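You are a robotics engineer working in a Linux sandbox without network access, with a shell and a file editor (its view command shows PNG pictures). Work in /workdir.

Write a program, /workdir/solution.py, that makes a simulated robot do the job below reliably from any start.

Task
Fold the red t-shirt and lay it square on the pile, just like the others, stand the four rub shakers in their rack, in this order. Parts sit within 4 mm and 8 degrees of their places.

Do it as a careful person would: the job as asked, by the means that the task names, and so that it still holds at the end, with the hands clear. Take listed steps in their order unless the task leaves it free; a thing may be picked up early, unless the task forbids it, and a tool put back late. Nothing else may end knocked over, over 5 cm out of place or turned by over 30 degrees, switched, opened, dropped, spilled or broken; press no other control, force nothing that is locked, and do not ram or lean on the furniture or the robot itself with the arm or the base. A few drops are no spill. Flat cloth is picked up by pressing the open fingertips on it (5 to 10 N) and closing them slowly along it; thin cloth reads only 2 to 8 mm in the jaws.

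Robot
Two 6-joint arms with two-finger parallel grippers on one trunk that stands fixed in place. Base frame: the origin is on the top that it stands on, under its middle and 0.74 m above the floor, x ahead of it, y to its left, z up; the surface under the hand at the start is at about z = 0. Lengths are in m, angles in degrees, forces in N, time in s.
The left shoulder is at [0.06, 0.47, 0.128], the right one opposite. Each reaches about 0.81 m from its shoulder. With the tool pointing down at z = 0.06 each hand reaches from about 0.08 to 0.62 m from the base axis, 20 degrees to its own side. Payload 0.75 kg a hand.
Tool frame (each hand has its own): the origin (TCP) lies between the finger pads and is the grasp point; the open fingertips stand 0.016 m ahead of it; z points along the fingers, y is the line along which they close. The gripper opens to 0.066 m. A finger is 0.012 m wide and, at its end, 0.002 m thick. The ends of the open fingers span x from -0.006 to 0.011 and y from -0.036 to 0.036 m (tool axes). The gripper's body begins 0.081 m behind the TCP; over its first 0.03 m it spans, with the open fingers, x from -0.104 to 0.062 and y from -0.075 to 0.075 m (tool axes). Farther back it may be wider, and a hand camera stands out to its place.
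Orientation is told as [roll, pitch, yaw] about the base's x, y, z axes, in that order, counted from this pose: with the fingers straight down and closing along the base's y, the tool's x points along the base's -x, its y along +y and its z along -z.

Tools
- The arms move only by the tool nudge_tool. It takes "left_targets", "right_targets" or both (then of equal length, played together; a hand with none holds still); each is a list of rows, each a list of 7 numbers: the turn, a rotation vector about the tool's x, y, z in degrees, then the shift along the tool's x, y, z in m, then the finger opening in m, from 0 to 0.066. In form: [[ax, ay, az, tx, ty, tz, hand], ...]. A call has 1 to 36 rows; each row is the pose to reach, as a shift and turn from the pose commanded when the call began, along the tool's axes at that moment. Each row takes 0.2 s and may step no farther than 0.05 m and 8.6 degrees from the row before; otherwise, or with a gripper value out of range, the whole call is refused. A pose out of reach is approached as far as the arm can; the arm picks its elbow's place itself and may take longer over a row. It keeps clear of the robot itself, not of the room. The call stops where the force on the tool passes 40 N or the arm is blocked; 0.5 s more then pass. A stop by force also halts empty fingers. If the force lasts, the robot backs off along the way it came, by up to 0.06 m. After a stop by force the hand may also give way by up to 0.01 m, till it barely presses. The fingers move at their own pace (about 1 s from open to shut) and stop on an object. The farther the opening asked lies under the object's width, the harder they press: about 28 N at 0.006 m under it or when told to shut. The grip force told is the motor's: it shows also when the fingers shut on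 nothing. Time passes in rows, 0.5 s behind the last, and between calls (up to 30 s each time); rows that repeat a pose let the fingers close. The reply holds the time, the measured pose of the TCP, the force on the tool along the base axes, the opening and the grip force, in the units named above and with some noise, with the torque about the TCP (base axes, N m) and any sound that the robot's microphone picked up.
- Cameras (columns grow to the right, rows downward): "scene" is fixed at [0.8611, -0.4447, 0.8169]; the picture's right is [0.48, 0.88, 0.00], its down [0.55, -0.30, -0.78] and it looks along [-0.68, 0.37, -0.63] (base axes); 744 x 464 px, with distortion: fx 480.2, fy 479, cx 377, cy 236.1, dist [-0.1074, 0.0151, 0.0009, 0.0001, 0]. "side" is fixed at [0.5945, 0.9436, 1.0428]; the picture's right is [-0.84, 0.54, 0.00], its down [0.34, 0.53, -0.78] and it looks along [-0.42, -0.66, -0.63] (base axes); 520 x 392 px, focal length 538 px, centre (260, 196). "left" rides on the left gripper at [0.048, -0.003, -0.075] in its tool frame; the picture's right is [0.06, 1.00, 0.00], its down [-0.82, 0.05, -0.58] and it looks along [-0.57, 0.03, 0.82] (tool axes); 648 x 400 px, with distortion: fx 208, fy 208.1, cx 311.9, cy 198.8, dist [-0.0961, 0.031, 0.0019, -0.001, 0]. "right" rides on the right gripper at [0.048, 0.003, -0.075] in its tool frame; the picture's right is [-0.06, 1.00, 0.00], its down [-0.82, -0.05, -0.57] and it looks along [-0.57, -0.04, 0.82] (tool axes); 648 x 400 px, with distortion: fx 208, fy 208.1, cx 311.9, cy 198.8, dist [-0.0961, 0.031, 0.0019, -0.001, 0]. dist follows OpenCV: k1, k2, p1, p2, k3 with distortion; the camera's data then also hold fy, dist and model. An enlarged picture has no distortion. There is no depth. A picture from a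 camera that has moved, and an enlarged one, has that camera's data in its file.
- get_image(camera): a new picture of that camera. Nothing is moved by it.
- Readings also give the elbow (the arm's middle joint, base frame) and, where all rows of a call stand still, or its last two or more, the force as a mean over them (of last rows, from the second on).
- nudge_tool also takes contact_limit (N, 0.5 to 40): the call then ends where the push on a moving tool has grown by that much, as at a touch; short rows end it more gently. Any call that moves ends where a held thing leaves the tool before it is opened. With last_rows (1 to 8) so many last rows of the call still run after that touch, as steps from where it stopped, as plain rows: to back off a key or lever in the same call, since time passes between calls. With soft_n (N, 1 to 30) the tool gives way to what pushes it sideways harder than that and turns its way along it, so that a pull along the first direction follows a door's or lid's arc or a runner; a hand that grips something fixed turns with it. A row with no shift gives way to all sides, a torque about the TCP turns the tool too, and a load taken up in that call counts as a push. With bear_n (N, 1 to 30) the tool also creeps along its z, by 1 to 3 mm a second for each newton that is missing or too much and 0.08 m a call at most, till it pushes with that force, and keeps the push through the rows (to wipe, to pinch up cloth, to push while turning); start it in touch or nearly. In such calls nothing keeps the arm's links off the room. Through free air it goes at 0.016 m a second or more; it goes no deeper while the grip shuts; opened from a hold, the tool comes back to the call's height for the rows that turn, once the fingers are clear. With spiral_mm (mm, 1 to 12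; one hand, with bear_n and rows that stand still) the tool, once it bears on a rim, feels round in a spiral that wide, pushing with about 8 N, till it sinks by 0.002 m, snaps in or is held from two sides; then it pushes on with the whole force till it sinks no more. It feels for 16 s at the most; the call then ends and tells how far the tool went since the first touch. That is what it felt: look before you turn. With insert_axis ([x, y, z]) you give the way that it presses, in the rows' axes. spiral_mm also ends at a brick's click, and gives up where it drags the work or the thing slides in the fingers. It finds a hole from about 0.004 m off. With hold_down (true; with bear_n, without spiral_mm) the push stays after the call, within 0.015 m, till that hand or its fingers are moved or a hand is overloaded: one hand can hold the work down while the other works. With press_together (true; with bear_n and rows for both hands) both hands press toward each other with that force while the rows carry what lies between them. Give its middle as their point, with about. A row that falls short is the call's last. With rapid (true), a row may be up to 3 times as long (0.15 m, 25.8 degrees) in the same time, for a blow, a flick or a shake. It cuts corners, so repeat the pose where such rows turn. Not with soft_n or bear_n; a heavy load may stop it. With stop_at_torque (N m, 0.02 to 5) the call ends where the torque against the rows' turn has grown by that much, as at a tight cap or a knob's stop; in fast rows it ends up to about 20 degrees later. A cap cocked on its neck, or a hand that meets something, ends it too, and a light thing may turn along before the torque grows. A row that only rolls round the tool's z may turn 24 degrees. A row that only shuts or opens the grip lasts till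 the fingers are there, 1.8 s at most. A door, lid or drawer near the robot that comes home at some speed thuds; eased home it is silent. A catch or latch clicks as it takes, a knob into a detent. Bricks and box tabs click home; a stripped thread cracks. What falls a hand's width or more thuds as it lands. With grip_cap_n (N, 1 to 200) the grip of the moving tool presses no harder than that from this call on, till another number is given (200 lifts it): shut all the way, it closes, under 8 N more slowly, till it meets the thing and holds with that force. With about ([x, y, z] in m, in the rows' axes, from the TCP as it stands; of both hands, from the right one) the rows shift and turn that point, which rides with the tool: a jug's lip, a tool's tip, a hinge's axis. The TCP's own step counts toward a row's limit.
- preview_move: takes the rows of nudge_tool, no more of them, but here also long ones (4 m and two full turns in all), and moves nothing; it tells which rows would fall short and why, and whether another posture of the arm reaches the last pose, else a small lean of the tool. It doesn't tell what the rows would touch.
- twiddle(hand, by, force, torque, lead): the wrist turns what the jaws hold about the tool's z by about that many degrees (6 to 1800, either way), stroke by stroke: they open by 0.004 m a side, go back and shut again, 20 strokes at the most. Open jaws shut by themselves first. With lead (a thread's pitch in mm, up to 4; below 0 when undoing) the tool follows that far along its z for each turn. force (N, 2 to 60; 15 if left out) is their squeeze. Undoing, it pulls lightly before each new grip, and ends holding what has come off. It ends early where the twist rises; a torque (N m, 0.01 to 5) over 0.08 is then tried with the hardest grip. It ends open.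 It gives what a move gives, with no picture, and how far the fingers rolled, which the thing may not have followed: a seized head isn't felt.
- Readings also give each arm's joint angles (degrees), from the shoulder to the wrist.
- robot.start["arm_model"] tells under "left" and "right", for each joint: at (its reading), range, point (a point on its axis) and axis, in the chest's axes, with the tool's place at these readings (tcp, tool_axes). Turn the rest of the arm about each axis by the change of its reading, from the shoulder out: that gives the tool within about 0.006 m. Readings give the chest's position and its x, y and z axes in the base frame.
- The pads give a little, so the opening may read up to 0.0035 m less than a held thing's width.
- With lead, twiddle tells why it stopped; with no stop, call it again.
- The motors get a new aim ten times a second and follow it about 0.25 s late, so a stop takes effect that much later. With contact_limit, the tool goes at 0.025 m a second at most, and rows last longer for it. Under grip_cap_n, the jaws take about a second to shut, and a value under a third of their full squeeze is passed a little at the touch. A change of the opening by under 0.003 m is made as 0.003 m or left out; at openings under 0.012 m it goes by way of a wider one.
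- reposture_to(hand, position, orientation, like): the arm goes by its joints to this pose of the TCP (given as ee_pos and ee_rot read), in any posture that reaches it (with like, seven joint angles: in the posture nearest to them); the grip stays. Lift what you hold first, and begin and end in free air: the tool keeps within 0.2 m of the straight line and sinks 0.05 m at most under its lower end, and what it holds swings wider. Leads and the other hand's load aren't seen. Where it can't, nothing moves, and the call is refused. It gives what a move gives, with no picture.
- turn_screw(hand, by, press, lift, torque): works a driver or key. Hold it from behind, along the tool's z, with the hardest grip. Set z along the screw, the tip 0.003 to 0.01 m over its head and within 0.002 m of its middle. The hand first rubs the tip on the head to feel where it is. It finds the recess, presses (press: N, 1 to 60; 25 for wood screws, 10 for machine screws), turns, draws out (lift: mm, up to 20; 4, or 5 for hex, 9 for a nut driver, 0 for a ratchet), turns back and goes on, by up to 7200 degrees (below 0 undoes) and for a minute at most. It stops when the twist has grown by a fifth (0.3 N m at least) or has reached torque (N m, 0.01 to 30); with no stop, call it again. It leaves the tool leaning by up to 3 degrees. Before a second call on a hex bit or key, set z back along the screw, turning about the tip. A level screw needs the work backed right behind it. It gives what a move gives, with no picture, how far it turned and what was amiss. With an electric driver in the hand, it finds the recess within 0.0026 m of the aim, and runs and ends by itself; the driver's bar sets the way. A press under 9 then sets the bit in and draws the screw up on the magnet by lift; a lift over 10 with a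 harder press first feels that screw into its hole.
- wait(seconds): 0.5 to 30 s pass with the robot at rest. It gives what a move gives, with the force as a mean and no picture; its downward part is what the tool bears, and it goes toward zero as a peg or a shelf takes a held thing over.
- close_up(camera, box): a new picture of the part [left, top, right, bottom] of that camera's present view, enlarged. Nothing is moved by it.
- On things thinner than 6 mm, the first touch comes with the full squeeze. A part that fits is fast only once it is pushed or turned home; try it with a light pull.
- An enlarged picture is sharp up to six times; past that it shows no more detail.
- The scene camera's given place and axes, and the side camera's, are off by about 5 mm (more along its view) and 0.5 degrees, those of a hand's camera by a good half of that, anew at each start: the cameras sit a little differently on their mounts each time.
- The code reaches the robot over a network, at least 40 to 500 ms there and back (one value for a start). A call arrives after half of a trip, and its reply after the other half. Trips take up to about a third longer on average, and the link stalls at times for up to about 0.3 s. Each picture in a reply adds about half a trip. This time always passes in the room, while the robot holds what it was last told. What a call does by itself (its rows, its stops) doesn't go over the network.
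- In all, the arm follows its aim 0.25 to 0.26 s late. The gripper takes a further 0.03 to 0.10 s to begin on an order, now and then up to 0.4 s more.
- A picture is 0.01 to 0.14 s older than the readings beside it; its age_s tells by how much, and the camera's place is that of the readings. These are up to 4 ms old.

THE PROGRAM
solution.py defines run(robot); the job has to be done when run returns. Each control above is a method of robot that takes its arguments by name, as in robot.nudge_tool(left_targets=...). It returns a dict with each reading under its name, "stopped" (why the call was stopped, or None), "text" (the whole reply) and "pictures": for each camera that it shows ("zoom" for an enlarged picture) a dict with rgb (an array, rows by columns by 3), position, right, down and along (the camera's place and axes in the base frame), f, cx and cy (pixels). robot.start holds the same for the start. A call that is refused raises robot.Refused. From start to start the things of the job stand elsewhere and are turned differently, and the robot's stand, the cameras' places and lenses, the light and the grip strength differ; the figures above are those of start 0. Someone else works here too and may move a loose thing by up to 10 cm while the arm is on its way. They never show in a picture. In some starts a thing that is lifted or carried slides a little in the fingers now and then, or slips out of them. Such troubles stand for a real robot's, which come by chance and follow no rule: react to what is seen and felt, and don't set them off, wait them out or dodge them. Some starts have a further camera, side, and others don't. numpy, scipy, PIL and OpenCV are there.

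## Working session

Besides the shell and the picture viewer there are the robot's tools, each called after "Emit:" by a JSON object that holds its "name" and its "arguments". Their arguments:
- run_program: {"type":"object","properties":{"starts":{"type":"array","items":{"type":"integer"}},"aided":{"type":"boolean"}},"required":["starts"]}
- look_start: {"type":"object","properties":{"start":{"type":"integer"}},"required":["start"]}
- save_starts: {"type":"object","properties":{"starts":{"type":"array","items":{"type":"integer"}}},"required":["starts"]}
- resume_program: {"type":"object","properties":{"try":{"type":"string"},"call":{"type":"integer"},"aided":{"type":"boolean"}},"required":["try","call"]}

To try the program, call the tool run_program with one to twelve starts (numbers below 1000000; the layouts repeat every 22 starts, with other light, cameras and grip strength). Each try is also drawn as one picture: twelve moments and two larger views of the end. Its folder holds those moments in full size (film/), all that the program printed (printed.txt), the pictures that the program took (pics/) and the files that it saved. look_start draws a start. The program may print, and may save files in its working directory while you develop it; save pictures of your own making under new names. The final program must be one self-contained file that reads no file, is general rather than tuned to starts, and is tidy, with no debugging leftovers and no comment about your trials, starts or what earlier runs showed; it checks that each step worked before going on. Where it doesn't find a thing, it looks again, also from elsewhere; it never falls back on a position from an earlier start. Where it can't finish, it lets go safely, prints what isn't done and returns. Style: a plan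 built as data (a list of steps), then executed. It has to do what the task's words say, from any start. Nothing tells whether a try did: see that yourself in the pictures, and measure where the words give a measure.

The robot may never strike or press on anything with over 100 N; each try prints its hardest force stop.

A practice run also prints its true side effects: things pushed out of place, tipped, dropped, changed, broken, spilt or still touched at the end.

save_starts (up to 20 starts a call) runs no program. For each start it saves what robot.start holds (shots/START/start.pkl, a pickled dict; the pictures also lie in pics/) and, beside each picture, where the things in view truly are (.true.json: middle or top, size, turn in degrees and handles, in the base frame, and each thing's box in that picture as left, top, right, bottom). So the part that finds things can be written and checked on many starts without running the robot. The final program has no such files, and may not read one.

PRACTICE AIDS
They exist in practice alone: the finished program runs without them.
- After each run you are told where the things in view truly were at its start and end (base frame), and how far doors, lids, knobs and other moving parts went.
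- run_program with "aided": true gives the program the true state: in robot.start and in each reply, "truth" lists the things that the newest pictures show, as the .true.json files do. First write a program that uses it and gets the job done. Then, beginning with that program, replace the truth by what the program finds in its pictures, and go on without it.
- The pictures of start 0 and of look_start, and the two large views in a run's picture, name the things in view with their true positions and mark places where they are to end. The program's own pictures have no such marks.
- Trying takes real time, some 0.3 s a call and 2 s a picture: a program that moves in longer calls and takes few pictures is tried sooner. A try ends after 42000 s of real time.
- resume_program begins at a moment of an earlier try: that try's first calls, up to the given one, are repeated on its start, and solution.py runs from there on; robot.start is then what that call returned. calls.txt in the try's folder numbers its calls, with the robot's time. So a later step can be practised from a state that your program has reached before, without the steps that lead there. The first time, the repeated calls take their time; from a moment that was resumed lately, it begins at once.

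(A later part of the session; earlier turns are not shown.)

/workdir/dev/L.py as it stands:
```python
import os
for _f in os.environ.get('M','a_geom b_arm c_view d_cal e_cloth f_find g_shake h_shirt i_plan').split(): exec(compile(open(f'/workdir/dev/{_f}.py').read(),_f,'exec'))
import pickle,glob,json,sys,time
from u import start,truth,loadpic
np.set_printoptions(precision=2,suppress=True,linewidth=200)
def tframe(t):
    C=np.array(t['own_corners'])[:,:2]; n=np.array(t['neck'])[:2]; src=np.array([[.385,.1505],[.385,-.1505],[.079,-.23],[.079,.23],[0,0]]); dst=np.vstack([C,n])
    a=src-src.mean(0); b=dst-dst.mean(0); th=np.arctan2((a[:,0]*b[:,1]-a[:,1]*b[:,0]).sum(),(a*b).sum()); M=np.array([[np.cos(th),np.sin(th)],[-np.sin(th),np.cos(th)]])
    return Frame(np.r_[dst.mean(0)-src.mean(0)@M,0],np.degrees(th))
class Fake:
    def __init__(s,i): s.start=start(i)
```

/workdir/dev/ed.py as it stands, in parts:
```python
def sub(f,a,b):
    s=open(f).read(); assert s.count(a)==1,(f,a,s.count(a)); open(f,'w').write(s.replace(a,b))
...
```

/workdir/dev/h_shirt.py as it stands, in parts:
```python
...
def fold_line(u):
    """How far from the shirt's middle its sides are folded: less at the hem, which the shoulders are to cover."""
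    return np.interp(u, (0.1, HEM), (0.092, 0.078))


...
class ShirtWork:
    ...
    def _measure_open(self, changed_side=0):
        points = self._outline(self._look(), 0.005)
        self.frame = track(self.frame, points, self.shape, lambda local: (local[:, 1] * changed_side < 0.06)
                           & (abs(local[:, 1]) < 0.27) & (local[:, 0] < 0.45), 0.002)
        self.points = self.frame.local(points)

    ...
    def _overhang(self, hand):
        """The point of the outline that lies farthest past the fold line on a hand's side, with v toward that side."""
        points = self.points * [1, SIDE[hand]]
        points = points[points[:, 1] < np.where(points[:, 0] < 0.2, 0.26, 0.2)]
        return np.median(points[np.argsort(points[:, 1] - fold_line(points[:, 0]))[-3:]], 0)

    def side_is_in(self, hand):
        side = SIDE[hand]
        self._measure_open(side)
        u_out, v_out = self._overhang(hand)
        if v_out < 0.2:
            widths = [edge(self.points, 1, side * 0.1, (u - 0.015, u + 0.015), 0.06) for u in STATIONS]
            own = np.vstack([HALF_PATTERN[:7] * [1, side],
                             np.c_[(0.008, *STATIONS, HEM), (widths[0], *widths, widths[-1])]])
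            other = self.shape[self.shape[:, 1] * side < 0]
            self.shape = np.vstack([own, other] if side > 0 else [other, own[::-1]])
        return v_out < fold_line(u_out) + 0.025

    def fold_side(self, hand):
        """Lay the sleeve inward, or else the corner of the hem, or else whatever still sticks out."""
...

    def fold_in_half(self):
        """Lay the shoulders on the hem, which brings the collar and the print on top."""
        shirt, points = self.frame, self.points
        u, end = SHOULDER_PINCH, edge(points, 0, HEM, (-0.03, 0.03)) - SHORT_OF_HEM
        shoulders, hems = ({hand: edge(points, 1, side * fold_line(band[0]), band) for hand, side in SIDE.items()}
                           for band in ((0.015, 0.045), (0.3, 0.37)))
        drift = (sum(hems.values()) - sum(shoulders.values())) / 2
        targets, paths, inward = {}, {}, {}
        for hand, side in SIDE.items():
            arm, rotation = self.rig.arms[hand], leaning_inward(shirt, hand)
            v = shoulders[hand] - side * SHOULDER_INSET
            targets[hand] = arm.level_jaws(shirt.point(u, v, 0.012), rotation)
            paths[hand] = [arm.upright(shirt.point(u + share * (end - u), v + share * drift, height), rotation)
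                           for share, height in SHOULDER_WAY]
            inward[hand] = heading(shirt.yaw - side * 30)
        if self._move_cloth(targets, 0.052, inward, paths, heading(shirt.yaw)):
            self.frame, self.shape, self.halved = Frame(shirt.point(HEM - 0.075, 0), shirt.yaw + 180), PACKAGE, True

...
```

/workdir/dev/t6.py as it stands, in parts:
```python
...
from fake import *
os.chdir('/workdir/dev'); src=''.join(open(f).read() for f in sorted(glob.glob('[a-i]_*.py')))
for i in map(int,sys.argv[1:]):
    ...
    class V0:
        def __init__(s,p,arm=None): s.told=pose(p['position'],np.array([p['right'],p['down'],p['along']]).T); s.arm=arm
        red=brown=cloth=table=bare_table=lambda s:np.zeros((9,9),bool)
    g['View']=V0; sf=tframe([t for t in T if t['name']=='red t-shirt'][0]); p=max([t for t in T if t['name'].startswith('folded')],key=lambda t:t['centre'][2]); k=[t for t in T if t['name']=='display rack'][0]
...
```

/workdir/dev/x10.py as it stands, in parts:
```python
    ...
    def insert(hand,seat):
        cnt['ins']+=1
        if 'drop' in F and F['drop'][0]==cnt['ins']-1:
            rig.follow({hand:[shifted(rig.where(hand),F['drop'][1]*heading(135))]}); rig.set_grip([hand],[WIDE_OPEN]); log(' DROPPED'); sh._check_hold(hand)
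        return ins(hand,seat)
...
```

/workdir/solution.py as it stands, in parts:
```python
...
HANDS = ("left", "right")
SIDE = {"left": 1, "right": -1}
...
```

```bash
cd /workdir/dev; cat > /tmp/e.py <<'EOF'
import sys; sys.path.insert(0,'/workdir/dev')
from ed import *
sub('h_shirt.py','''    def side_is_in(self, hand):
        side = SIDE[hand]
        self._measure_open(side)
        u_out, v_out = self._overhang(hand)
        if v_out < 0.2:
''','''    def _sticks_out(self, hand):
        u, v = self._overhang(hand)
        return v > fold_line(u) + 0.025

    def side_is_in(self, hand):
        side = SIDE[hand]
        self._measure_open(side)
        if self._overhang(hand)[1] < 0.2:
''')
sub('h_shirt.py','return v_out < fold_line(u_out) + 0.025','return not self._sticks_out(hand)')
sub('h_shirt.py','''    def fold_in_half(self):
        """Lay the shoulders on the hem, which brings the collar and the print on top."""
''','''    def fold_in_half(self):
        """Halve the shirt, unless a side has come open again and must first be folded back."""
        reopened = next(filter(self._sticks_out, HANDS), None)
        if reopened:
            self.fold_side(reopened)
        else:
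            self._lay_shoulders_on_hem()

    def _lay_shoulders_on_hem(self):
        """This brings the collar and the print on top."""
''')
sub('t6.py','red=brown=cloth=table=bare_table=','red=brown=cloth=table=table_or_shade=bare_table=')
EOF
python3 /tmp/e.py; ./mkf; awk 'length>120' ../solution.py; timeout 500 python3 -W ignore t6.py 0 9 18; mkdir -p v31; cp [a-i]_*.py v31/; diff <(cat v30/[a-i]_*.py) ../solution.py
```

```text
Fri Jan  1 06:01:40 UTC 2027
0 235 calls 456 s; sep 0.136 push [[124, -236, 17], [37, -24, 18], [28, 5, 15], [-1, -2, 12]] 7 {}
9 247 calls 485 s; sep 0.136 push [[4, -385, -1], [2, -175, 1], [0, 5, 1]] 8 {}
18 242 calls 471 s; sep 0.136 push [[81, -218, 4], [38, -33, 18], [27, 5, 15]] 8 {"fold the shirt's right side in": ((0.005), 'r', [0.27, -0.36, 0.05, 0.03]), 'fold the shirt in half': ((0.011), 'l', [0.0, 0.0, 0.05, 1.0])}
526a527,530
>     def table_or_shade(self):
>         """The table, also where a raised fold shades it."""
>         return self.table() | ((abs(self.redness) < 0.14) & (abs(self.blueness + 0.05) < 0.11) & (self.light > -1.0))
> 
699c703
<                 table = cv2.erode(other.table().astype(np.uint8), np.ones((5, 5)))
---
>                 table = cv2.erode(other.table_or_shade().astype(np.uint8), np.ones((5, 5)))
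1541c1545
<         return cloth_outline(views, self._middle(), height, hidden=pile)
---
>         return cloth_outline(views, self._middle(), height, hidden=pile, ground=View.table_or_shade)
1585a1590,1593
>     def _sticks_out(self, hand):
>         u, v = self._overhang(hand)
>         return v > fold_line(u) + 0.025
> 
1589,1590c1597
<         u_out, v_out = self._overhang(hand)
<         if v_out < 0.2:
---
>         if self._overhang(hand)[1] < 0.2:
1596c1603
<         return v_out < fold_line(u_out) + 0.025
---
>         return not self._sticks_out(hand)
1627c1634,1642
<         """Lay the shoulders on the hem, which brings the collar and the print on top."""
---
>         """Halve the shirt, unless a side has come open again and must first be folded back."""
>         reopened = next(filter(self._sticks_out, HANDS), None)
>         if reopened:
>             self.fold_side(reopened)
>         else:
>             self._lay_shoulders_on_hem()
> 
>     def _lay_shoulders_on_hem(self):
>         """This brings the collar and the print on top."""
```

Emit:
{"name": "run_program", "arguments": {"starts": [99,100,101,102,103,104,105,106,108,113,114,119], "aided": false}}

```text
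start 99: the program ran to its end; ended at 523 s after 377 calls; force stops 0; side effects: none; picture: runs/034_start99/film.png
truly, at the start (base frame, m): red t-shirt middle [0.322, 0.047, 0.002], its own corners (two of the hem, then the upper outer ends) [[0.516, 0.212, 0.002], [0.538, -0.089, 0.002], [0.238, -0.19, 0.003], [0.205, 0.269, 0.003]], the middle of its top edge [0.143, 0.033, 0.002], 100% lying open; rub shaker middle [0.223, -0.428, 0.046], turned 159.0 degrees; rub shaker middle [0.187, -0.272, 0.046], turned -45.0 degrees; rub shaker middle [0.103, 0.311, 0.046], turned 71.0 degrees; rub shaker middle [0.185, 0.342, 0.046], turned -56.0 degrees; display rack middle [0.36, -0.295, 0.014], turned 90.0 degrees; folded red t-shirt middle [0.385, 0.394, 0.051], turned 101.0 degrees; folded red t-shirt middle [0.392, 0.392, 0.03], turned 103.0 degrees; folded red t-shirt middle [0.384, 0.396, 0.01], turned 100.0 degrees
truly, at the end (base frame, m): red t-shirt middle [0.4, 0.401, 0.074], its own corners (two of the hem, then the upper outer ends) [[0.336, 0.37, 0.07], [0.321, 0.419, 0.073], [0.367, 0.454, 0.07], [0.367, 0.412, 0.067]], the middle of its top edge [0.301, 0.384, 0.063], 30% lying open; rub shaker middle [0.389, -0.344, 0.058], turned 165.0 degrees; rub shaker middle [0.308, -0.347, 0.058], turned -73.0 degrees; rub shaker middle [0.387, -0.265, 0.058], turned 84.0 degrees; rub shaker middle [0.305, -0.267, 0.058], turned -108.0 degrees; folded red t-shirt middle [0.391, 0.397, 0.051], turned 97.0 degrees; folded red t-shirt middle [0.397, 0.395, 0.03], turned 98.0 degrees; folded red t-shirt middle [0.39, 0.396, 0.01], turned 97.0 degrees; display rack middle [0.348, -0.305, 0.014], turned 91.0 degrees

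start 100: the program ran to its end; ended at 526 s after 398 calls; force stops 0; side effects: none; picture: runs/034_start100/film.png
truly, at the start (base frame, m): red t-shirt middle [0.25, -0.054, 0.002], its own corners (two of the hem, then the upper outer ends) [[0.456, 0.096, 0.002], [0.455, -0.205, 0.003], [0.147, -0.282, 0.003], [0.15, 0.177, 0.003]], the middle of its top edge [0.07, -0.054, 0.002], 100% lying open; rub shaker middle [0.202, -0.437, 0.046], turned 94.0 degrees; rub shaker middle [0.105, -0.219, 0.047], turned -83.0 degrees; rub shaker middle [0.186, 0.237, 0.046], turned 40.0 degrees; rub shaker middle [0.089, 0.309, 0.046], turned 3.0 degrees; display rack middle [0.36, -0.395, 0.014], turned 90.0 degrees; folded red t-shirt middle [0.379, 0.289, 0.051], turned 98.0 degrees; folded red t-shirt middle [0.385, 0.286, 0.03], turned 99.0 degrees; folded red t-shirt middle [0.378, 0.291, 0.01], turned 96.0 degrees
truly, at the end (base frame, m): red t-shirt middle [0.407, 0.295, 0.073], its own corners (two of the hem, then the upper outer ends) [[0.326, 0.265, 0.073], [0.342, 0.304, 0.07], [0.39, 0.331, 0.07], [0.375, 0.324, 0.082]], the middle of its top edge [0.308, 0.276, 0.067], 28% lying open; rub shaker middle [0.398, -0.436, 0.058], turned 85.0 degrees; rub shaker middle [0.317, -0.435, 0.058], turned -154.0 degrees; rub shaker middle [0.398, -0.355, 0.058], turned 11.0 degrees; rub shaker middle [0.32, -0.355, 0.058], turned 47.0 degrees; display rack middle [0.359, -0.395, 0.014], turned 90.0 degrees; folded red t-shirt middle [0.396, 0.295, 0.051], turned 98.0 degrees; folded red t-shirt middle [0.402, 0.292, 0.03], turned 99.0 degrees; folded red t-shirt middle [0.395, 0.294, 0.01], turned 97.0 degrees
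a shaker has slid in the fingers; taking it anew

start 101: the program ran to its end; ended at 657 s after 355 calls; force stops 0; side effects: none; picture: runs/034_start101/film.png
truly, at the start (base frame, m): red t-shirt middle [0.305, 0.05, 0.002], its own corners (two of the hem, then the upper outer ends) [[0.505, 0.207, 0.002], [0.515, -0.094, 0.003], [0.212, -0.184, 0.003], [0.196, 0.276, 0.003]], the middle of its top edge [0.125, 0.043, 0.002], 100% lying open; rub shaker middle [0.159, -0.35, 0.046], turned 138.0 degrees; rub shaker middle [0.108, -0.192, 0.046], turned -15.0 degrees; rub shaker middle [0.322, 0.53, 0.046], turned -139.0 degrees; rub shaker middle [0.082, 0.305, 0.046], turned -93.0 degrees; display rack middle [0.36, -0.295, 0.014], turned 90.0 degrees; folded red t-shirt middle [0.401, 0.364, 0.051], turned 91.0 degrees; folded red t-shirt middle [0.407, 0.363, 0.03], turned 92.0 degrees; folded red t-shirt middle [0.4, 0.369, 0.01], turned 89.0 degrees
truly, at the end (base frame, m): red t-shirt middle [0.418, 0.373, 0.073], its own corners (two of the hem, then the upper outer ends) [[0.344, 0.337, 0.071], [0.326, 0.385, 0.072], [0.39, 0.367, 0.07], [0.38, 0.377, 0.076]], the middle of its top edge [0.327, 0.364, 0.073], 30% lying open; rub shaker middle [0.398, -0.335, 0.058], turned 110.0 degrees; rub shaker middle [0.318, -0.335, 0.058], turned -69.0 degrees; rub shaker middle [0.318, -0.255, 0.058], turned 61.0 degrees; rub shaker middle [0.399, -0.255, 0.058], turned -75.0 degrees; folded red t-shirt middle [0.408, 0.371, 0.051], turned 100.0 degrees; folded red t-shirt middle [0.414, 0.369, 0.03], turned 101.0 degrees; folded red t-shirt middle [0.407, 0.37, 0.01], turned 100.0 degrees; display rack middle [0.36,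 -0.295, 0.014], turned 90.0 degrees

start 102: the program ran to its end; ended at 593 s after 388 calls; force stops 0; side effects: none; picture: runs/034_start102/film.png
truly, at the start (base frame, m): red t-shirt middle [0.305, -0.05, 0.002], its own corners (two of the hem, then the upper outer ends) [[0.505, 0.108, 0.002], [0.515, -0.194, 0.003], [0.212, -0.284, 0.003], [0.196, 0.176, 0.003]], the middle of its top edge [0.125, -0.056, 0.002], 100% lying open; rub shaker middle [0.232, -0.478, 0.046], turned 170.0 degrees; rub shaker middle [0.157, -0.369, 0.046], turned -166.0 degrees; rub shaker middle [0.212, 0.449, 0.046], turned 123.0 degrees; rub shaker middle [0.121, 0.278, 0.046], turned -7.0 degrees; display rack middle [0.36, -0.395, 0.014], turned 90.0 degrees; folded red t-shirt middle [0.404, 0.277, 0.051], turned 92.0 degrees; folded red t-shirt middle [0.409, 0.275, 0.03], turned 93.0 degrees; folded red t-shirt middle [0.403, 0.282, 0.01], turned 90.0 degrees
truly, at the end (base frame, m): red t-shirt middle [0.435, 0.283, 0.075], its own corners (two of the hem, then the upper outer ends) [[0.353, 0.269, 0.077], [0.365, 0.297, 0.08], [0.404, 0.287, 0.073], [0.403, 0.285, 0.072]], the middle of its top edge [0.339, 0.28, 0.069], 27% lying open; rub shaker middle [0.397, -0.435, 0.058], turned 170.0 degrees; rub shaker middle [0.318, -0.435, 0.058], turned 156.0 degrees; rub shaker middle [0.317, -0.356, 0.058], turned 102.0 degrees; rub shaker middle [0.398, -0.355, 0.058], turned -30.0 degrees; display rack middle [0.358, -0.395, 0.014], turned 90.0 degrees; folded red t-shirt middle [0.421, 0.279, 0.051], turned 92.0 degrees; folded red t-shirt middle [0.426, 0.278, 0.03], turned 93.0 degrees; folded red t-shirt middle [0.42, 0.281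, 0.01], turned 91.0 degrees
a shaker has slid in the fingers; taking it anew
a shaker has slid in the fingers; taking it anew

start 103: the program ran to its end; ended at 539 s after 382 calls; force stops 0; side effects: none; picture: runs/034_start103/film.png
truly, at the start (base frame, m): red t-shirt middle [0.305, 0.05, 0.002], its own corners (two of the hem, then the upper outer ends) [[0.505, 0.207, 0.002], [0.515, -0.094, 0.003], [0.212, -0.184, 0.003], [0.196, 0.276, 0.003]], the middle of its top edge [0.125, 0.043, 0.002], 100% lying open; rub shaker middle [0.221, -0.342, 0.046], turned 5.0 degrees; rub shaker middle [0.133, -0.249, 0.046], turned -148.0 degrees; rub shaker middle [0.204, 0.322, 0.046], turned 81.0 degrees; rub shaker middle [0.232, 0.501, 0.046], turned 19.0 degrees; display rack middle [0.36, -0.295, 0.014], turned 90.0 degrees; folded red t-shirt middle [0.397, 0.41, 0.051], turned 86.0 degrees; folded red t-shirt middle [0.403, 0.41, 0.03], turned 87.0 degrees; folded red t-shirt middle [0.398, 0.416, 0.01], turned 85.0 degrees
truly, at the end (base frame, m): red t-shirt middle [0.431, 0.429, 0.073], its own corners (two of the hem, then the upper outer ends) [[0.356, 0.405, 0.071], [0.349, 0.457, 0.071], [0.408, 0.389, 0.07], [0.417, 0.433, 0.069]], the middle of its top edge [0.331, 0.423, 0.063], 29% lying open; rub shaker middle [0.397, -0.333, 0.058], turned -11.0 degrees; rub shaker middle [0.317, -0.333, 0.058], turned 170.0 degrees; rub shaker middle [0.318, -0.252, 0.058], turned 103.0 degrees; rub shaker middle [0.397, -0.253, 0.058], turned -66.0 degrees; folded red t-shirt middle [0.418, 0.42, 0.051], turned 99.0 degrees; folded red t-shirt middle [0.423, 0.418, 0.03], turned 100.0 degrees; folded red t-shirt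 middle [0.416, 0.419, 0.01], turned 99.0 degrees; display rack middle [0.358, -0.293, 0.014], turned 90.0 degrees

start 104: the program ran to its end; ended at 536 s after 411 calls; force stops 0; side effects: none; picture: runs/034_start104/film.png
truly, at the start (base frame, m): red t-shirt middle [0.305, -0.05, 0.002], its own corners (two of the hem, then the upper outer ends) [[0.505, 0.107, 0.002], [0.515, -0.194, 0.003], [0.212, -0.284, 0.003], [0.196, 0.176, 0.003]], the middle of its top edge [0.125, -0.057, 0.002], 100% lying open; rub shaker middle [0.397, -0.524, 0.046], turned 91.0 degrees; rub shaker middle [0.113, -0.26, 0.046], turned -47.0 degrees; rub shaker middle [0.061, 0.276, 0.046], turned 166.0 degrees; rub shaker middle [0.18, 0.357, 0.046], turned -170.0 degrees; display rack middle [0.36, -0.395, 0.014], turned 90.0 degrees; folded red t-shirt middle [0.373, 0.321, 0.051], turned 89.0 degrees; folded red t-shirt middle [0.378, 0.321, 0.03], turned 91.0 degrees; folded red t-shirt middle [0.372, 0.327, 0.01], turned 88.0 degrees
truly, at the end (base frame, m): red t-shirt middle [0.38, 0.33, 0.072], its own corners (two of the hem, then the upper outer ends) [[0.303, 0.285, 0.071], [0.303, 0.34, 0.071], [0.336, 0.318, 0.068], [0.334, 0.335, 0.079]], the middle of its top edge [0.283, 0.316, 0.063], 30% lying open; rub shaker middle [0.318, -0.434, 0.058], turned 137.0 degrees; rub shaker middle [0.397, -0.436, 0.058], turned -92.0 degrees; rub shaker middle [0.399, -0.355, 0.058], turned 158.0 degrees; rub shaker middle [0.32, -0.353, 0.058], turned 159.0 degrees; folded red t-shirt middle [0.367, 0.331, 0.051], turned 98.0 degrees; display rack middle [0.359, -0.395, 0.014], turned 89.0 degrees; folded red t-shirt middle [0.373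, 0.326, 0.03], turned 101.0 degrees; folded red t-shirt middle [0.366, 0.328, 0.01], turned 99.0 degrees
stand the shakers in the rack: the hand has no hold of its shaker

start 105: the program ran to its end; ended at 659 s after 449 calls; force stops 0; side effects: none; picture: runs/034_start105/film.png
truly, at the start (base frame, m): red t-shirt middle [0.275, -0.052, 0.002], its own corners (two of the hem, then the upper outer ends) [[0.478, 0.102, 0.002], [0.483, -0.199, 0.003], [0.178, -0.284, 0.003], [0.17, 0.176, 0.003]], the middle of its top edge [0.095, -0.055, 0.002], 100% lying open; rub shaker middle [0.228, -0.348, 0.046], turned -76.0 degrees; rub shaker middle [0.108, -0.318, 0.046], turned 121.0 degrees; rub shaker middle [0.117, 0.21, 0.046], turned -90.0 degrees; rub shaker middle [0.207, 0.338, 0.046], turned -19.0 degrees; display rack middle [0.36, -0.395, 0.014], turned 90.0 degrees; folded red t-shirt middle [0.401, 0.294, 0.051], turned 100.0 degrees; folded red t-shirt middle [0.407, 0.292, 0.03], turned 101.0 degrees; folded red t-shirt middle [0.399, 0.296, 0.01], turned 99.0 degrees
truly, at the end (base frame, m): red t-shirt middle [0.431, 0.298, 0.072], its own corners (two of the hem, then the upper outer ends) [[0.355, 0.263, 0.071], [0.346, 0.342, 0.071], [0.385, 0.28, 0.07], [0.377, 0.312, 0.073]], the middle of its top edge [0.335, 0.294, 0.063], 30% lying open; rub shaker middle [0.308, -0.45, 0.058], turned -100.0 degrees; rub shaker middle [0.388, -0.44, 0.058], turned 60.0 degrees; rub shaker middle [0.38, -0.361, 0.058], turned -102.0 degrees; rub shaker middle [0.302, -0.368, 0.058], turned -81.0 degrees; display rack middle [0.345, -0.405, 0.014], turned 96.0 degrees; folded red t-shirt middle [0.426, 0.302, 0.051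], turned 94.0 degrees; folded red t-shirt middle [0.431, 0.299, 0.03], turned 95.0 degrees; folded red t-shirt middle [0.424, 0.303, 0.01], turned 93.0 degrees
stand the shakers in the rack: the rack is not where it was

start 106: the program ran to its end; ended at 643 s after 419 calls; force stops 0; side effects: none; picture: runs/034_start106/film.png
truly, at the start (base frame, m): red t-shirt middle [0.276, -0.057, 0.002], its own corners (two of the hem, then the upper outer ends) [[0.476, 0.1, 0.002], [0.486, -0.201, 0.003], [0.183, -0.291, 0.003], [0.168, 0.17, 0.003]], the middle of its top edge [0.096, -0.063, 0.002], 100% lying open; rub shaker middle [0.137, -0.35, 0.046], turned 130.0 degrees; rub shaker middle [0.25, -0.544, 0.046], turned -95.0 degrees; rub shaker middle [0.113, 0.246, 0.046], turned -54.0 degrees; rub shaker middle [-0.007, 0.289, 0.046], turned 51.0 degrees; folded red t-shirt middle [0.339, 0.263, 0.051], turned 86.0 degrees; folded red t-shirt middle [0.345, 0.263, 0.03], turned 87.0 degrees; folded red t-shirt middle [0.339, 0.269, 0.01], turned 84.0 degrees; display rack middle [0.31, -0.395, 0.014], turned 90.0 degrees
truly, at the end (base frame, m): red t-shirt middle [0.349, 0.269, 0.072], its own corners (two of the hem, then the upper outer ends) [[0.274, 0.246, 0.07], [0.271, 0.306, 0.071], [0.302, 0.244, 0.07], [0.304, 0.3, 0.075]], the middle of its top edge [0.252, 0.277, 0.065], 29% lying open; rub shaker middle [0.267, -0.434, 0.058], turned 77.0 degrees; rub shaker middle [0.347, -0.434, 0.058], turned -85.0 degrees; rub shaker middle [0.267, -0.353, 0.058], turned -75.0 degrees; rub shaker middle [0.347, -0.354, 0.058], turned 61.0 degrees; display rack middle [0.308, -0.394, 0.014], turned 90.0 degrees; folded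 red t-shirt middle [0.339, 0.268, 0.051], turned 87.0 degrees; folded red t-shirt middle [0.344, 0.268, 0.03], turned 88.0 degrees; folded red t-shirt middle [0.34, 0.27, 0.01], turned 86.0 degrees
a shaker has slid in the fingers; taking it anew
stand the shakers in the rack: the hand has no hold of its shaker

start 108: the program ran to its end; ended at 796 s after 499 calls; force stops 0; side effects: none; picture: runs/034_start108/film.png
truly, at the start (base frame, m): red t-shirt middle [0.255, -0.05, 0.002], its own corners (two of the hem, then the upper outer ends) [[0.455, 0.108, 0.002], [0.465, -0.194, 0.003], [0.162, -0.284, 0.003], [0.146, 0.176, 0.003]], the middle of its top edge [0.075, -0.056, 0.002], 100% lying open; rub shaker middle [0.038, -0.332, 0.046], turned 63.0 degrees; rub shaker middle [0.073, -0.253, 0.046], turned -136.0 degrees; rub shaker middle [0.033, 0.16, 0.046], turned -104.0 degrees; rub shaker middle [0.069, 0.27, 0.046], turned -106.0 degrees; display rack middle [0.31, -0.395, 0.014], turned 90.0 degrees; folded red t-shirt middle [0.312, 0.296, 0.051], turned 92.0 degrees; folded red t-shirt middle [0.318, 0.295, 0.03], turned 93.0 degrees; folded red t-shirt middle [0.311, 0.302, 0.01], turned 91.0 degrees
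truly, at the end (base frame, m): red t-shirt middle [0.316, 0.306, 0.073], its own corners (two of the hem, then the upper outer ends) [[0.245, 0.255, 0.077], [0.222, 0.318, 0.071], [0.281, 0.344, 0.07], [0.285, 0.285, 0.065]], the middle of its top edge [0.228, 0.283, 0.069], 28% lying open; rub shaker middle [0.346, -0.434, 0.058], turned -27.0 degrees; rub shaker middle [0.265, -0.435, 0.058], turned 146.0 degrees; rub shaker middle [0.265, -0.355, 0.058], turned -95.0 degrees; rub shaker middle [0.345, -0.356, 0.058], turned -121.0 degrees; folded red t-shirt middle [0.309, 0.304, 0.051], turned 104.0 degrees; display rack middle [0.306, -0.396, 0.014], turned 91.0 degrees; folded red t-shirt middle [0.315, 0.302, 0.03], turned 105.0 degrees; folded red t-shirt middle [0.308, 0.302, 0.01], turned 103.0 degrees
a shaker has slid in the fingers; taking it anew
a shaker has slid in the fingers; taking it anew
a shaker has slid in the fingers; taking it anew
a shaker has slid in the fingers; taking it anew
stand the shakers in the rack: the hand has no hold of its shaker

start 113: the program ran to its end; ended at 614 s after 389 calls; force stops 0; side effects: none; picture: runs/034_start113/film.png
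truly, at the start (base frame, m): red t-shirt middle [0.296, -0.059, 0.002], its own corners (two of the hem, then the upper outer ends) [[0.496, 0.098, 0.002], [0.506, -0.203, 0.002], [0.203, -0.293, 0.003], [0.187, 0.167, 0.003]], the middle of its top edge [0.116, -0.066, 0.002], 100% lying open; rub shaker middle [0.199, -0.448, 0.046], turned -53.0 degrees; rub shaker middle [0.131, -0.28, 0.046], turned -46.0 degrees; rub shaker middle [0.215, 0.248, 0.046], turned 139.0 degrees; rub shaker middle [0.15, 0.346, 0.046], turned -175.0 degrees; display rack middle [0.36, -0.395, 0.014], turned 90.0 degrees; folded red t-shirt middle [0.394, 0.285, 0.051], turned 104.0 degrees; folded red t-shirt middle [0.4, 0.283, 0.03], turned 105.0 degrees; folded red t-shirt middle [0.393, 0.287, 0.01], turned 103.0 degrees
truly, at the end (base frame, m): red t-shirt middle [0.421, 0.294, 0.073], its own corners (two of the hem, then the upper outer ends) [[0.348, 0.264, 0.076], [0.349, 0.312, 0.072], [0.399, 0.336, 0.07], [0.37, 0.306, 0.075]], the middle of its top edge [0.323, 0.297, 0.063], 29% lying open; rub shaker middle [0.396, -0.434, 0.058], turned -57.0 degrees; rub shaker middle [0.317, -0.435, 0.058], turned -107.0 degrees; rub shaker middle [0.315, -0.355, 0.058], turned 81.0 degrees; rub shaker middle [0.396, -0.354, 0.058], turned -148.0 degrees; display rack middle [0.357, -0.395, 0.014], turned 90.0 degrees; folded red t-shirt middle [0.411, 0.29, 0.051], turned 93.0 degrees; folded red t-shirt middle [0.416, 0.287, 0.03], turned 95.0 degrees; folded red t-shirt middle [0.41, 0.289, 0.01], turned 92.0 degrees

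start 114: the program ran to its end; ended at 618 s after 355 calls; force stops 0; side effects: none; picture: runs/034_start114/film.png
truly, at the start (base frame, m): red t-shirt middle [0.279, 0.039, 0.002], its own corners (two of the hem, then the upper outer ends) [[0.479, 0.196, 0.002], [0.489, -0.105, 0.002], [0.185, -0.194, 0.003], [0.171, 0.266, 0.003]], the middle of its top edge [0.099, 0.033, 0.002], 100% lying open; rub shaker middle [0.111, -0.325, 0.046], turned 63.0 degrees; rub shaker middle [0.219, -0.252, 0.046], turned -172.0 degrees; rub shaker middle [0.244, 0.577, 0.046], turned -36.0 degrees; rub shaker middle [0.191, 0.43, 0.046], turned -39.0 degrees; folded red t-shirt middle [0.368, 0.386, 0.051], turned 68.0 degrees; folded red t-shirt middle [0.377, 0.384, 0.03], turned 69.0 degrees; folded red t-shirt middle [0.373, 0.392, 0.01], turned 67.0 degrees; display rack middle [0.36, -0.295, 0.014], turned 90.0 degrees
truly, at the end (base frame, m): red t-shirt middle [0.374, 0.397, 0.073], its own corners (two of the hem, then the upper outer ends) [[0.295, 0.385, 0.071], [0.3, 0.416, 0.073], [0.359, 0.44, 0.07], [0.343, 0.44, 0.083]], the middle of its top edge [0.279, 0.419, 0.063], 28% lying open; rub shaker middle [0.397, -0.335, 0.058], turned 17.0 degrees; rub shaker middle [0.317, -0.335, 0.058], turned 162.0 degrees; rub shaker middle [0.318, -0.255, 0.058], turned -152.0 degrees; rub shaker middle [0.397, -0.255, 0.058], turned -87.0 degrees; folded red t-shirt middle [0.366, 0.391, 0.051], turned 81.0 degrees; folded red t-shirt middle [0.372, 0.391, 0.03], turned 82.0 degrees; folded red t-shirt middle [0.366, 0.395, 0.01], turned 81.0 degrees; display rack middle [0.358, -0.295, 0.014], turned 90.0 degrees

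start 119: the program ran to its end; ended at 579 s after 376 calls; force stops 0; side effects: none; picture: runs/034_start119/film.png
truly, at the start (base frame, m): red t-shirt middle [0.287, 0.048, 0.002], its own corners (two of the hem, then the upper outer ends) [[0.484, 0.209, 0.002], [0.5, -0.091, 0.002], [0.199, -0.188, 0.003], [0.174, 0.272, 0.003]], the middle of its top edge [0.107, 0.038, 0.002], 100% lying open; rub shaker middle [0.239, -0.361, 0.046], turned 12.0 degrees; rub shaker middle [0.135, -0.26, 0.046], turned 161.0 degrees; rub shaker middle [0.024, 0.311, 0.046], turned 152.0 degrees; rub shaker middle [0.326, 0.245, 0.046], turned -52.0 degrees; display rack middle [0.36, -0.295, 0.014], turned 90.0 degrees; folded red t-shirt middle [0.394, 0.425, 0.051], turned 91.0 degrees; folded red t-shirt middle [0.399, 0.424, 0.03], turned 92.0 degrees; folded red t-shirt middle [0.393, 0.43, 0.01], turned 89.0 degrees
truly, at the end (base frame, m): red t-shirt middle [0.412, 0.442, 0.073], its own corners (two of the hem, then the upper outer ends) [[0.344, 0.404, 0.07], [0.331, 0.463, 0.072], [0.383, 0.482, 0.07], [0.364, 0.457, 0.084]], the middle of its top edge [0.312, 0.441, 0.063], 29% lying open; rub shaker middle [0.315, -0.338, 0.058], turned 10.0 degrees; rub shaker middle [0.394, -0.337, 0.058], turned 118.0 degrees; rub shaker middle [0.393, -0.258, 0.058], turned -164.0 degrees; rub shaker middle [0.313, -0.258, 0.058], turned -95.0 degrees; folded red t-shirt middle [0.407, 0.432, 0.051], turned 99.0 degrees; folded red t-shirt middle [0.413, 0.43, 0.03], turned 100.0 degrees; folded red t-shirt middle [0.406, 0.432, 0.01], turned 98.0 degrees; display rack middle [0.355, -0.297, 0.014], turned 91.0 degrees
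a shaker has slid in the fingers; taking it anew
```

```bash
cd /workdir; cmp solution.py <(cat dev/v31/[a-i]_*.py) && echo same; cmp solution.py runs/034_start99/solution.py && echo same as run
```

```text
same
same as run
```

Emit:
{"name": "save_starts", "arguments": {"starts": [99,100,101,102,103,104,105,106,108,113,114,119]}}

```text
shots/99: start.pkl, pics/000_scene.true.json, pics/000_right.true.json, pics/000_left.true.json, pics/000_side.true.json
shots/100: start.pkl, pics/000_scene.true.json, pics/000_right.true.json, pics/000_left.true.json, pics/000_side.true.json
shots/101: start.pkl, pics/000_scene.true.json, pics/000_right.true.json, pics/000_left.true.json, pics/000_side.true.json
shots/102: start.pkl, pics/000_scene.true.json, pics/000_right.true.json, pics/000_left.true.json, pics/000_side.true.json
shots/103: start.pkl, pics/000_scene.true.json, pics/000_right.true.json, pics/000_left.true.json, pics/000_side.true.json
shots/104: start.pkl, pics/000_scene.true.json, pics/000_right.true.json, pics/000_left.true.json, pics/000_side.true.json
shots/105: start.pkl, pics/000_scene.true.json, pics/000_right.true.json, pics/000_left.true.json, pics/000_side.true.json
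shots/106: start.pkl, pics/000_scene.true.json, pics/000_right.true.json, pics/000_left.true.json, pics/000_side.true.json
shots/108: start.pkl, pics/000_scene.true.json, pics/000_right.true.json, pics/000_left.true.json, pics/000_side.true.json
shots/113: start.pkl, pics/000_scene.true.json, pics/000_right.true.json, pics/000_left.true.json, pics/000_side.true.json
shots/114: start.pkl, pics/000_scene.true.json, pics/000_right.true.json, pics/000_left.true.json, pics/000_side.true.json
shots/119: start.pkl, pics/000_scene.true.json, pics/000_right.true.json, pics/000_left.true.json, pics/000_side.true.json
```

```bash
cd /workdir/dev; timeout 570 python3 -W ignore neat.py 034 99:391,397,97 100:396,295,98 101:408,371,100 102:421,279,92 103:418,420,99 104:367,331,98 105:426,302,94 106:339,268,87 108:309,304,104 113:411,290,93 114:366,391,81 119:407,432,99
```

```text
99 247_left.png beyond slab (collar,right,fold,left) mm [-0. 11.  8. -1.]
100 266_left.png beyond slab (collar,right,fold,left) mm [ 1. 10.  3. -8.]
101 224_left.png beyond slab (collar,right,fold,left) mm [-3.  7. -1. 16.]
102 244_left.png beyond slab (collar,right,fold,left) mm [-1.  0.  2.  8.]
103 248_left.png beyond slab (collar,right,fold,left) mm [ 3. -8. -0. 17.]
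104 264_left.png beyond slab (collar,right,fold,left) mm [-5. 15.  9.  5.]
105 462_left.png beyond slab (collar,right,fold,left) mm [ 8. 17. -4.  3.]
106 378_left.png beyond slab (collar,right,fold,left) mm [ 1.  5. -2. 10.]
108 465_left.png beyond slab (collar,right,fold,left) mm [-14.  15.   8.   3.]
113 270_left.png beyond slab (collar,right,fold,left) mm [ 5.  3. -2. 14.]
114 232_left.png beyond slab (collar,right,fold,left) mm [ -0. -13.  -1.  14.]
119 251_left.png beyond slab (collar,right,fold,left) mm [ 14.  -8. -13.  21.]
```

View /tmp/a.png

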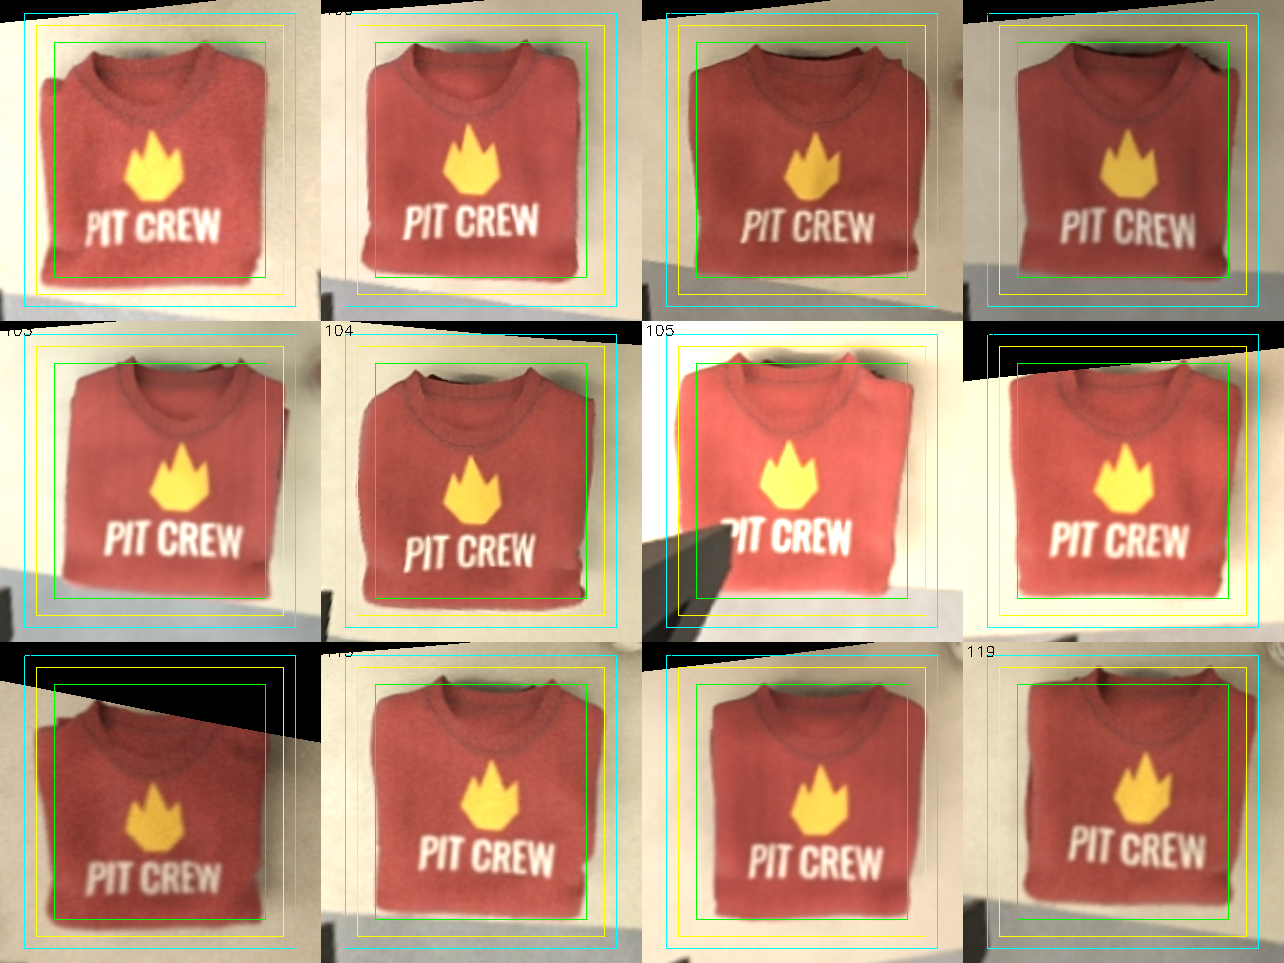

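```bash
cd /workdir/dev; grep -n "no hold of its shaker" -B22 -A6 g_shake.py | sed -n 1,90p; grep -n "rack is not where" -B10 -A3 f_find.py g_shake.py | cut -c1-150 | head -50
```

```text
328-            rig.travel({hand: backed_off(grasp_pose(shaker, *grasp))}, grip=WIDE_OPEN)
329-            seen = fit_shaker(rig.look(hand), shaker, 0.012 if self.table.floor(shaker.centre) else 0.004)
330-            if not seen:
331-                break
332-            moved = np.linalg.norm(seen.centre - shaker.centre)
333-            shaker.centre, shaker.axis = seen.centre, seen.axis
334-            if moved < 0.012:
335-                return grasp, place
336-        raise Mishap("a shaker is not where it was")
337-
338-    def _carry(self, hand, path):
339-        """Follow a path with a shaker in short legs, and yield after each."""
340-        steps = self.rig.even_steps([self.rig.where(hand), *path])
341-        for first in range(0, len(steps), 5):
342-            arrived = self.rig.follow({hand: steps[first:first + 5]}, step=0.03)
343-            self._check_hold(hand)
344-            if not arrived:
345-                self.rig.follow({hand: steps[first:first + 5][-1:]}, step=0.02)
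346-            yield
347-
348-    def _check_hold(self, hand):
349-        if not 0.036 < self.rig.opening(hand) < 0.051:
350:            raise Mishap("the hand has no hold of its shaker")
351-
352-    def _lower(self, hand, target):
353-        """Go down gently to a pose or till something is touched.
354-        The first stretch is not felt for, since the joints' friction turns round in it."""
355-        self.rig.follow({hand: [shifted(self.rig.where(hand), -RUN_IN * Z)]}, step=0.004)
356-        self.rig.follow({hand: [target]}, step=0.004, contact_limit=9)
g_shake.py-72-            found = fit_rack(view, self.rack) or found
g_shake.py-73-            self.rack = found or self.rack
g_shake.py-74-            for index in range(len(RINGS)):
g_shake.py-75-                seat = standing_at(self.ring(index))
g_shake.py-76-                seen = fit_shaker(view, seat, height_spread=0.012)
g_shake.py-77-                if seen:
g_shake.py-78-                    offsets[index] = seen.centre - seat.centre
g_shake.py-79-        taken = [index for index, offset in offsets.items() if np.hypot(*offset[:2]) < 0.01 and offset[2] < 0.008]
g_shake.py-80-        # A nearly full rack is hidden by its shakers, which then vouch for its place.
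g_shake.py-81-        if not found and len(taken) < 3:
g_shake.py:82:            raise Mishap("the rack is not where it was")
g_shake.py-83-        self.filled = [index for index in taken if index in self.felt]
g_shake.py-84-
g_shake.py-85-    def rack_has_moved(self, view, held):
```

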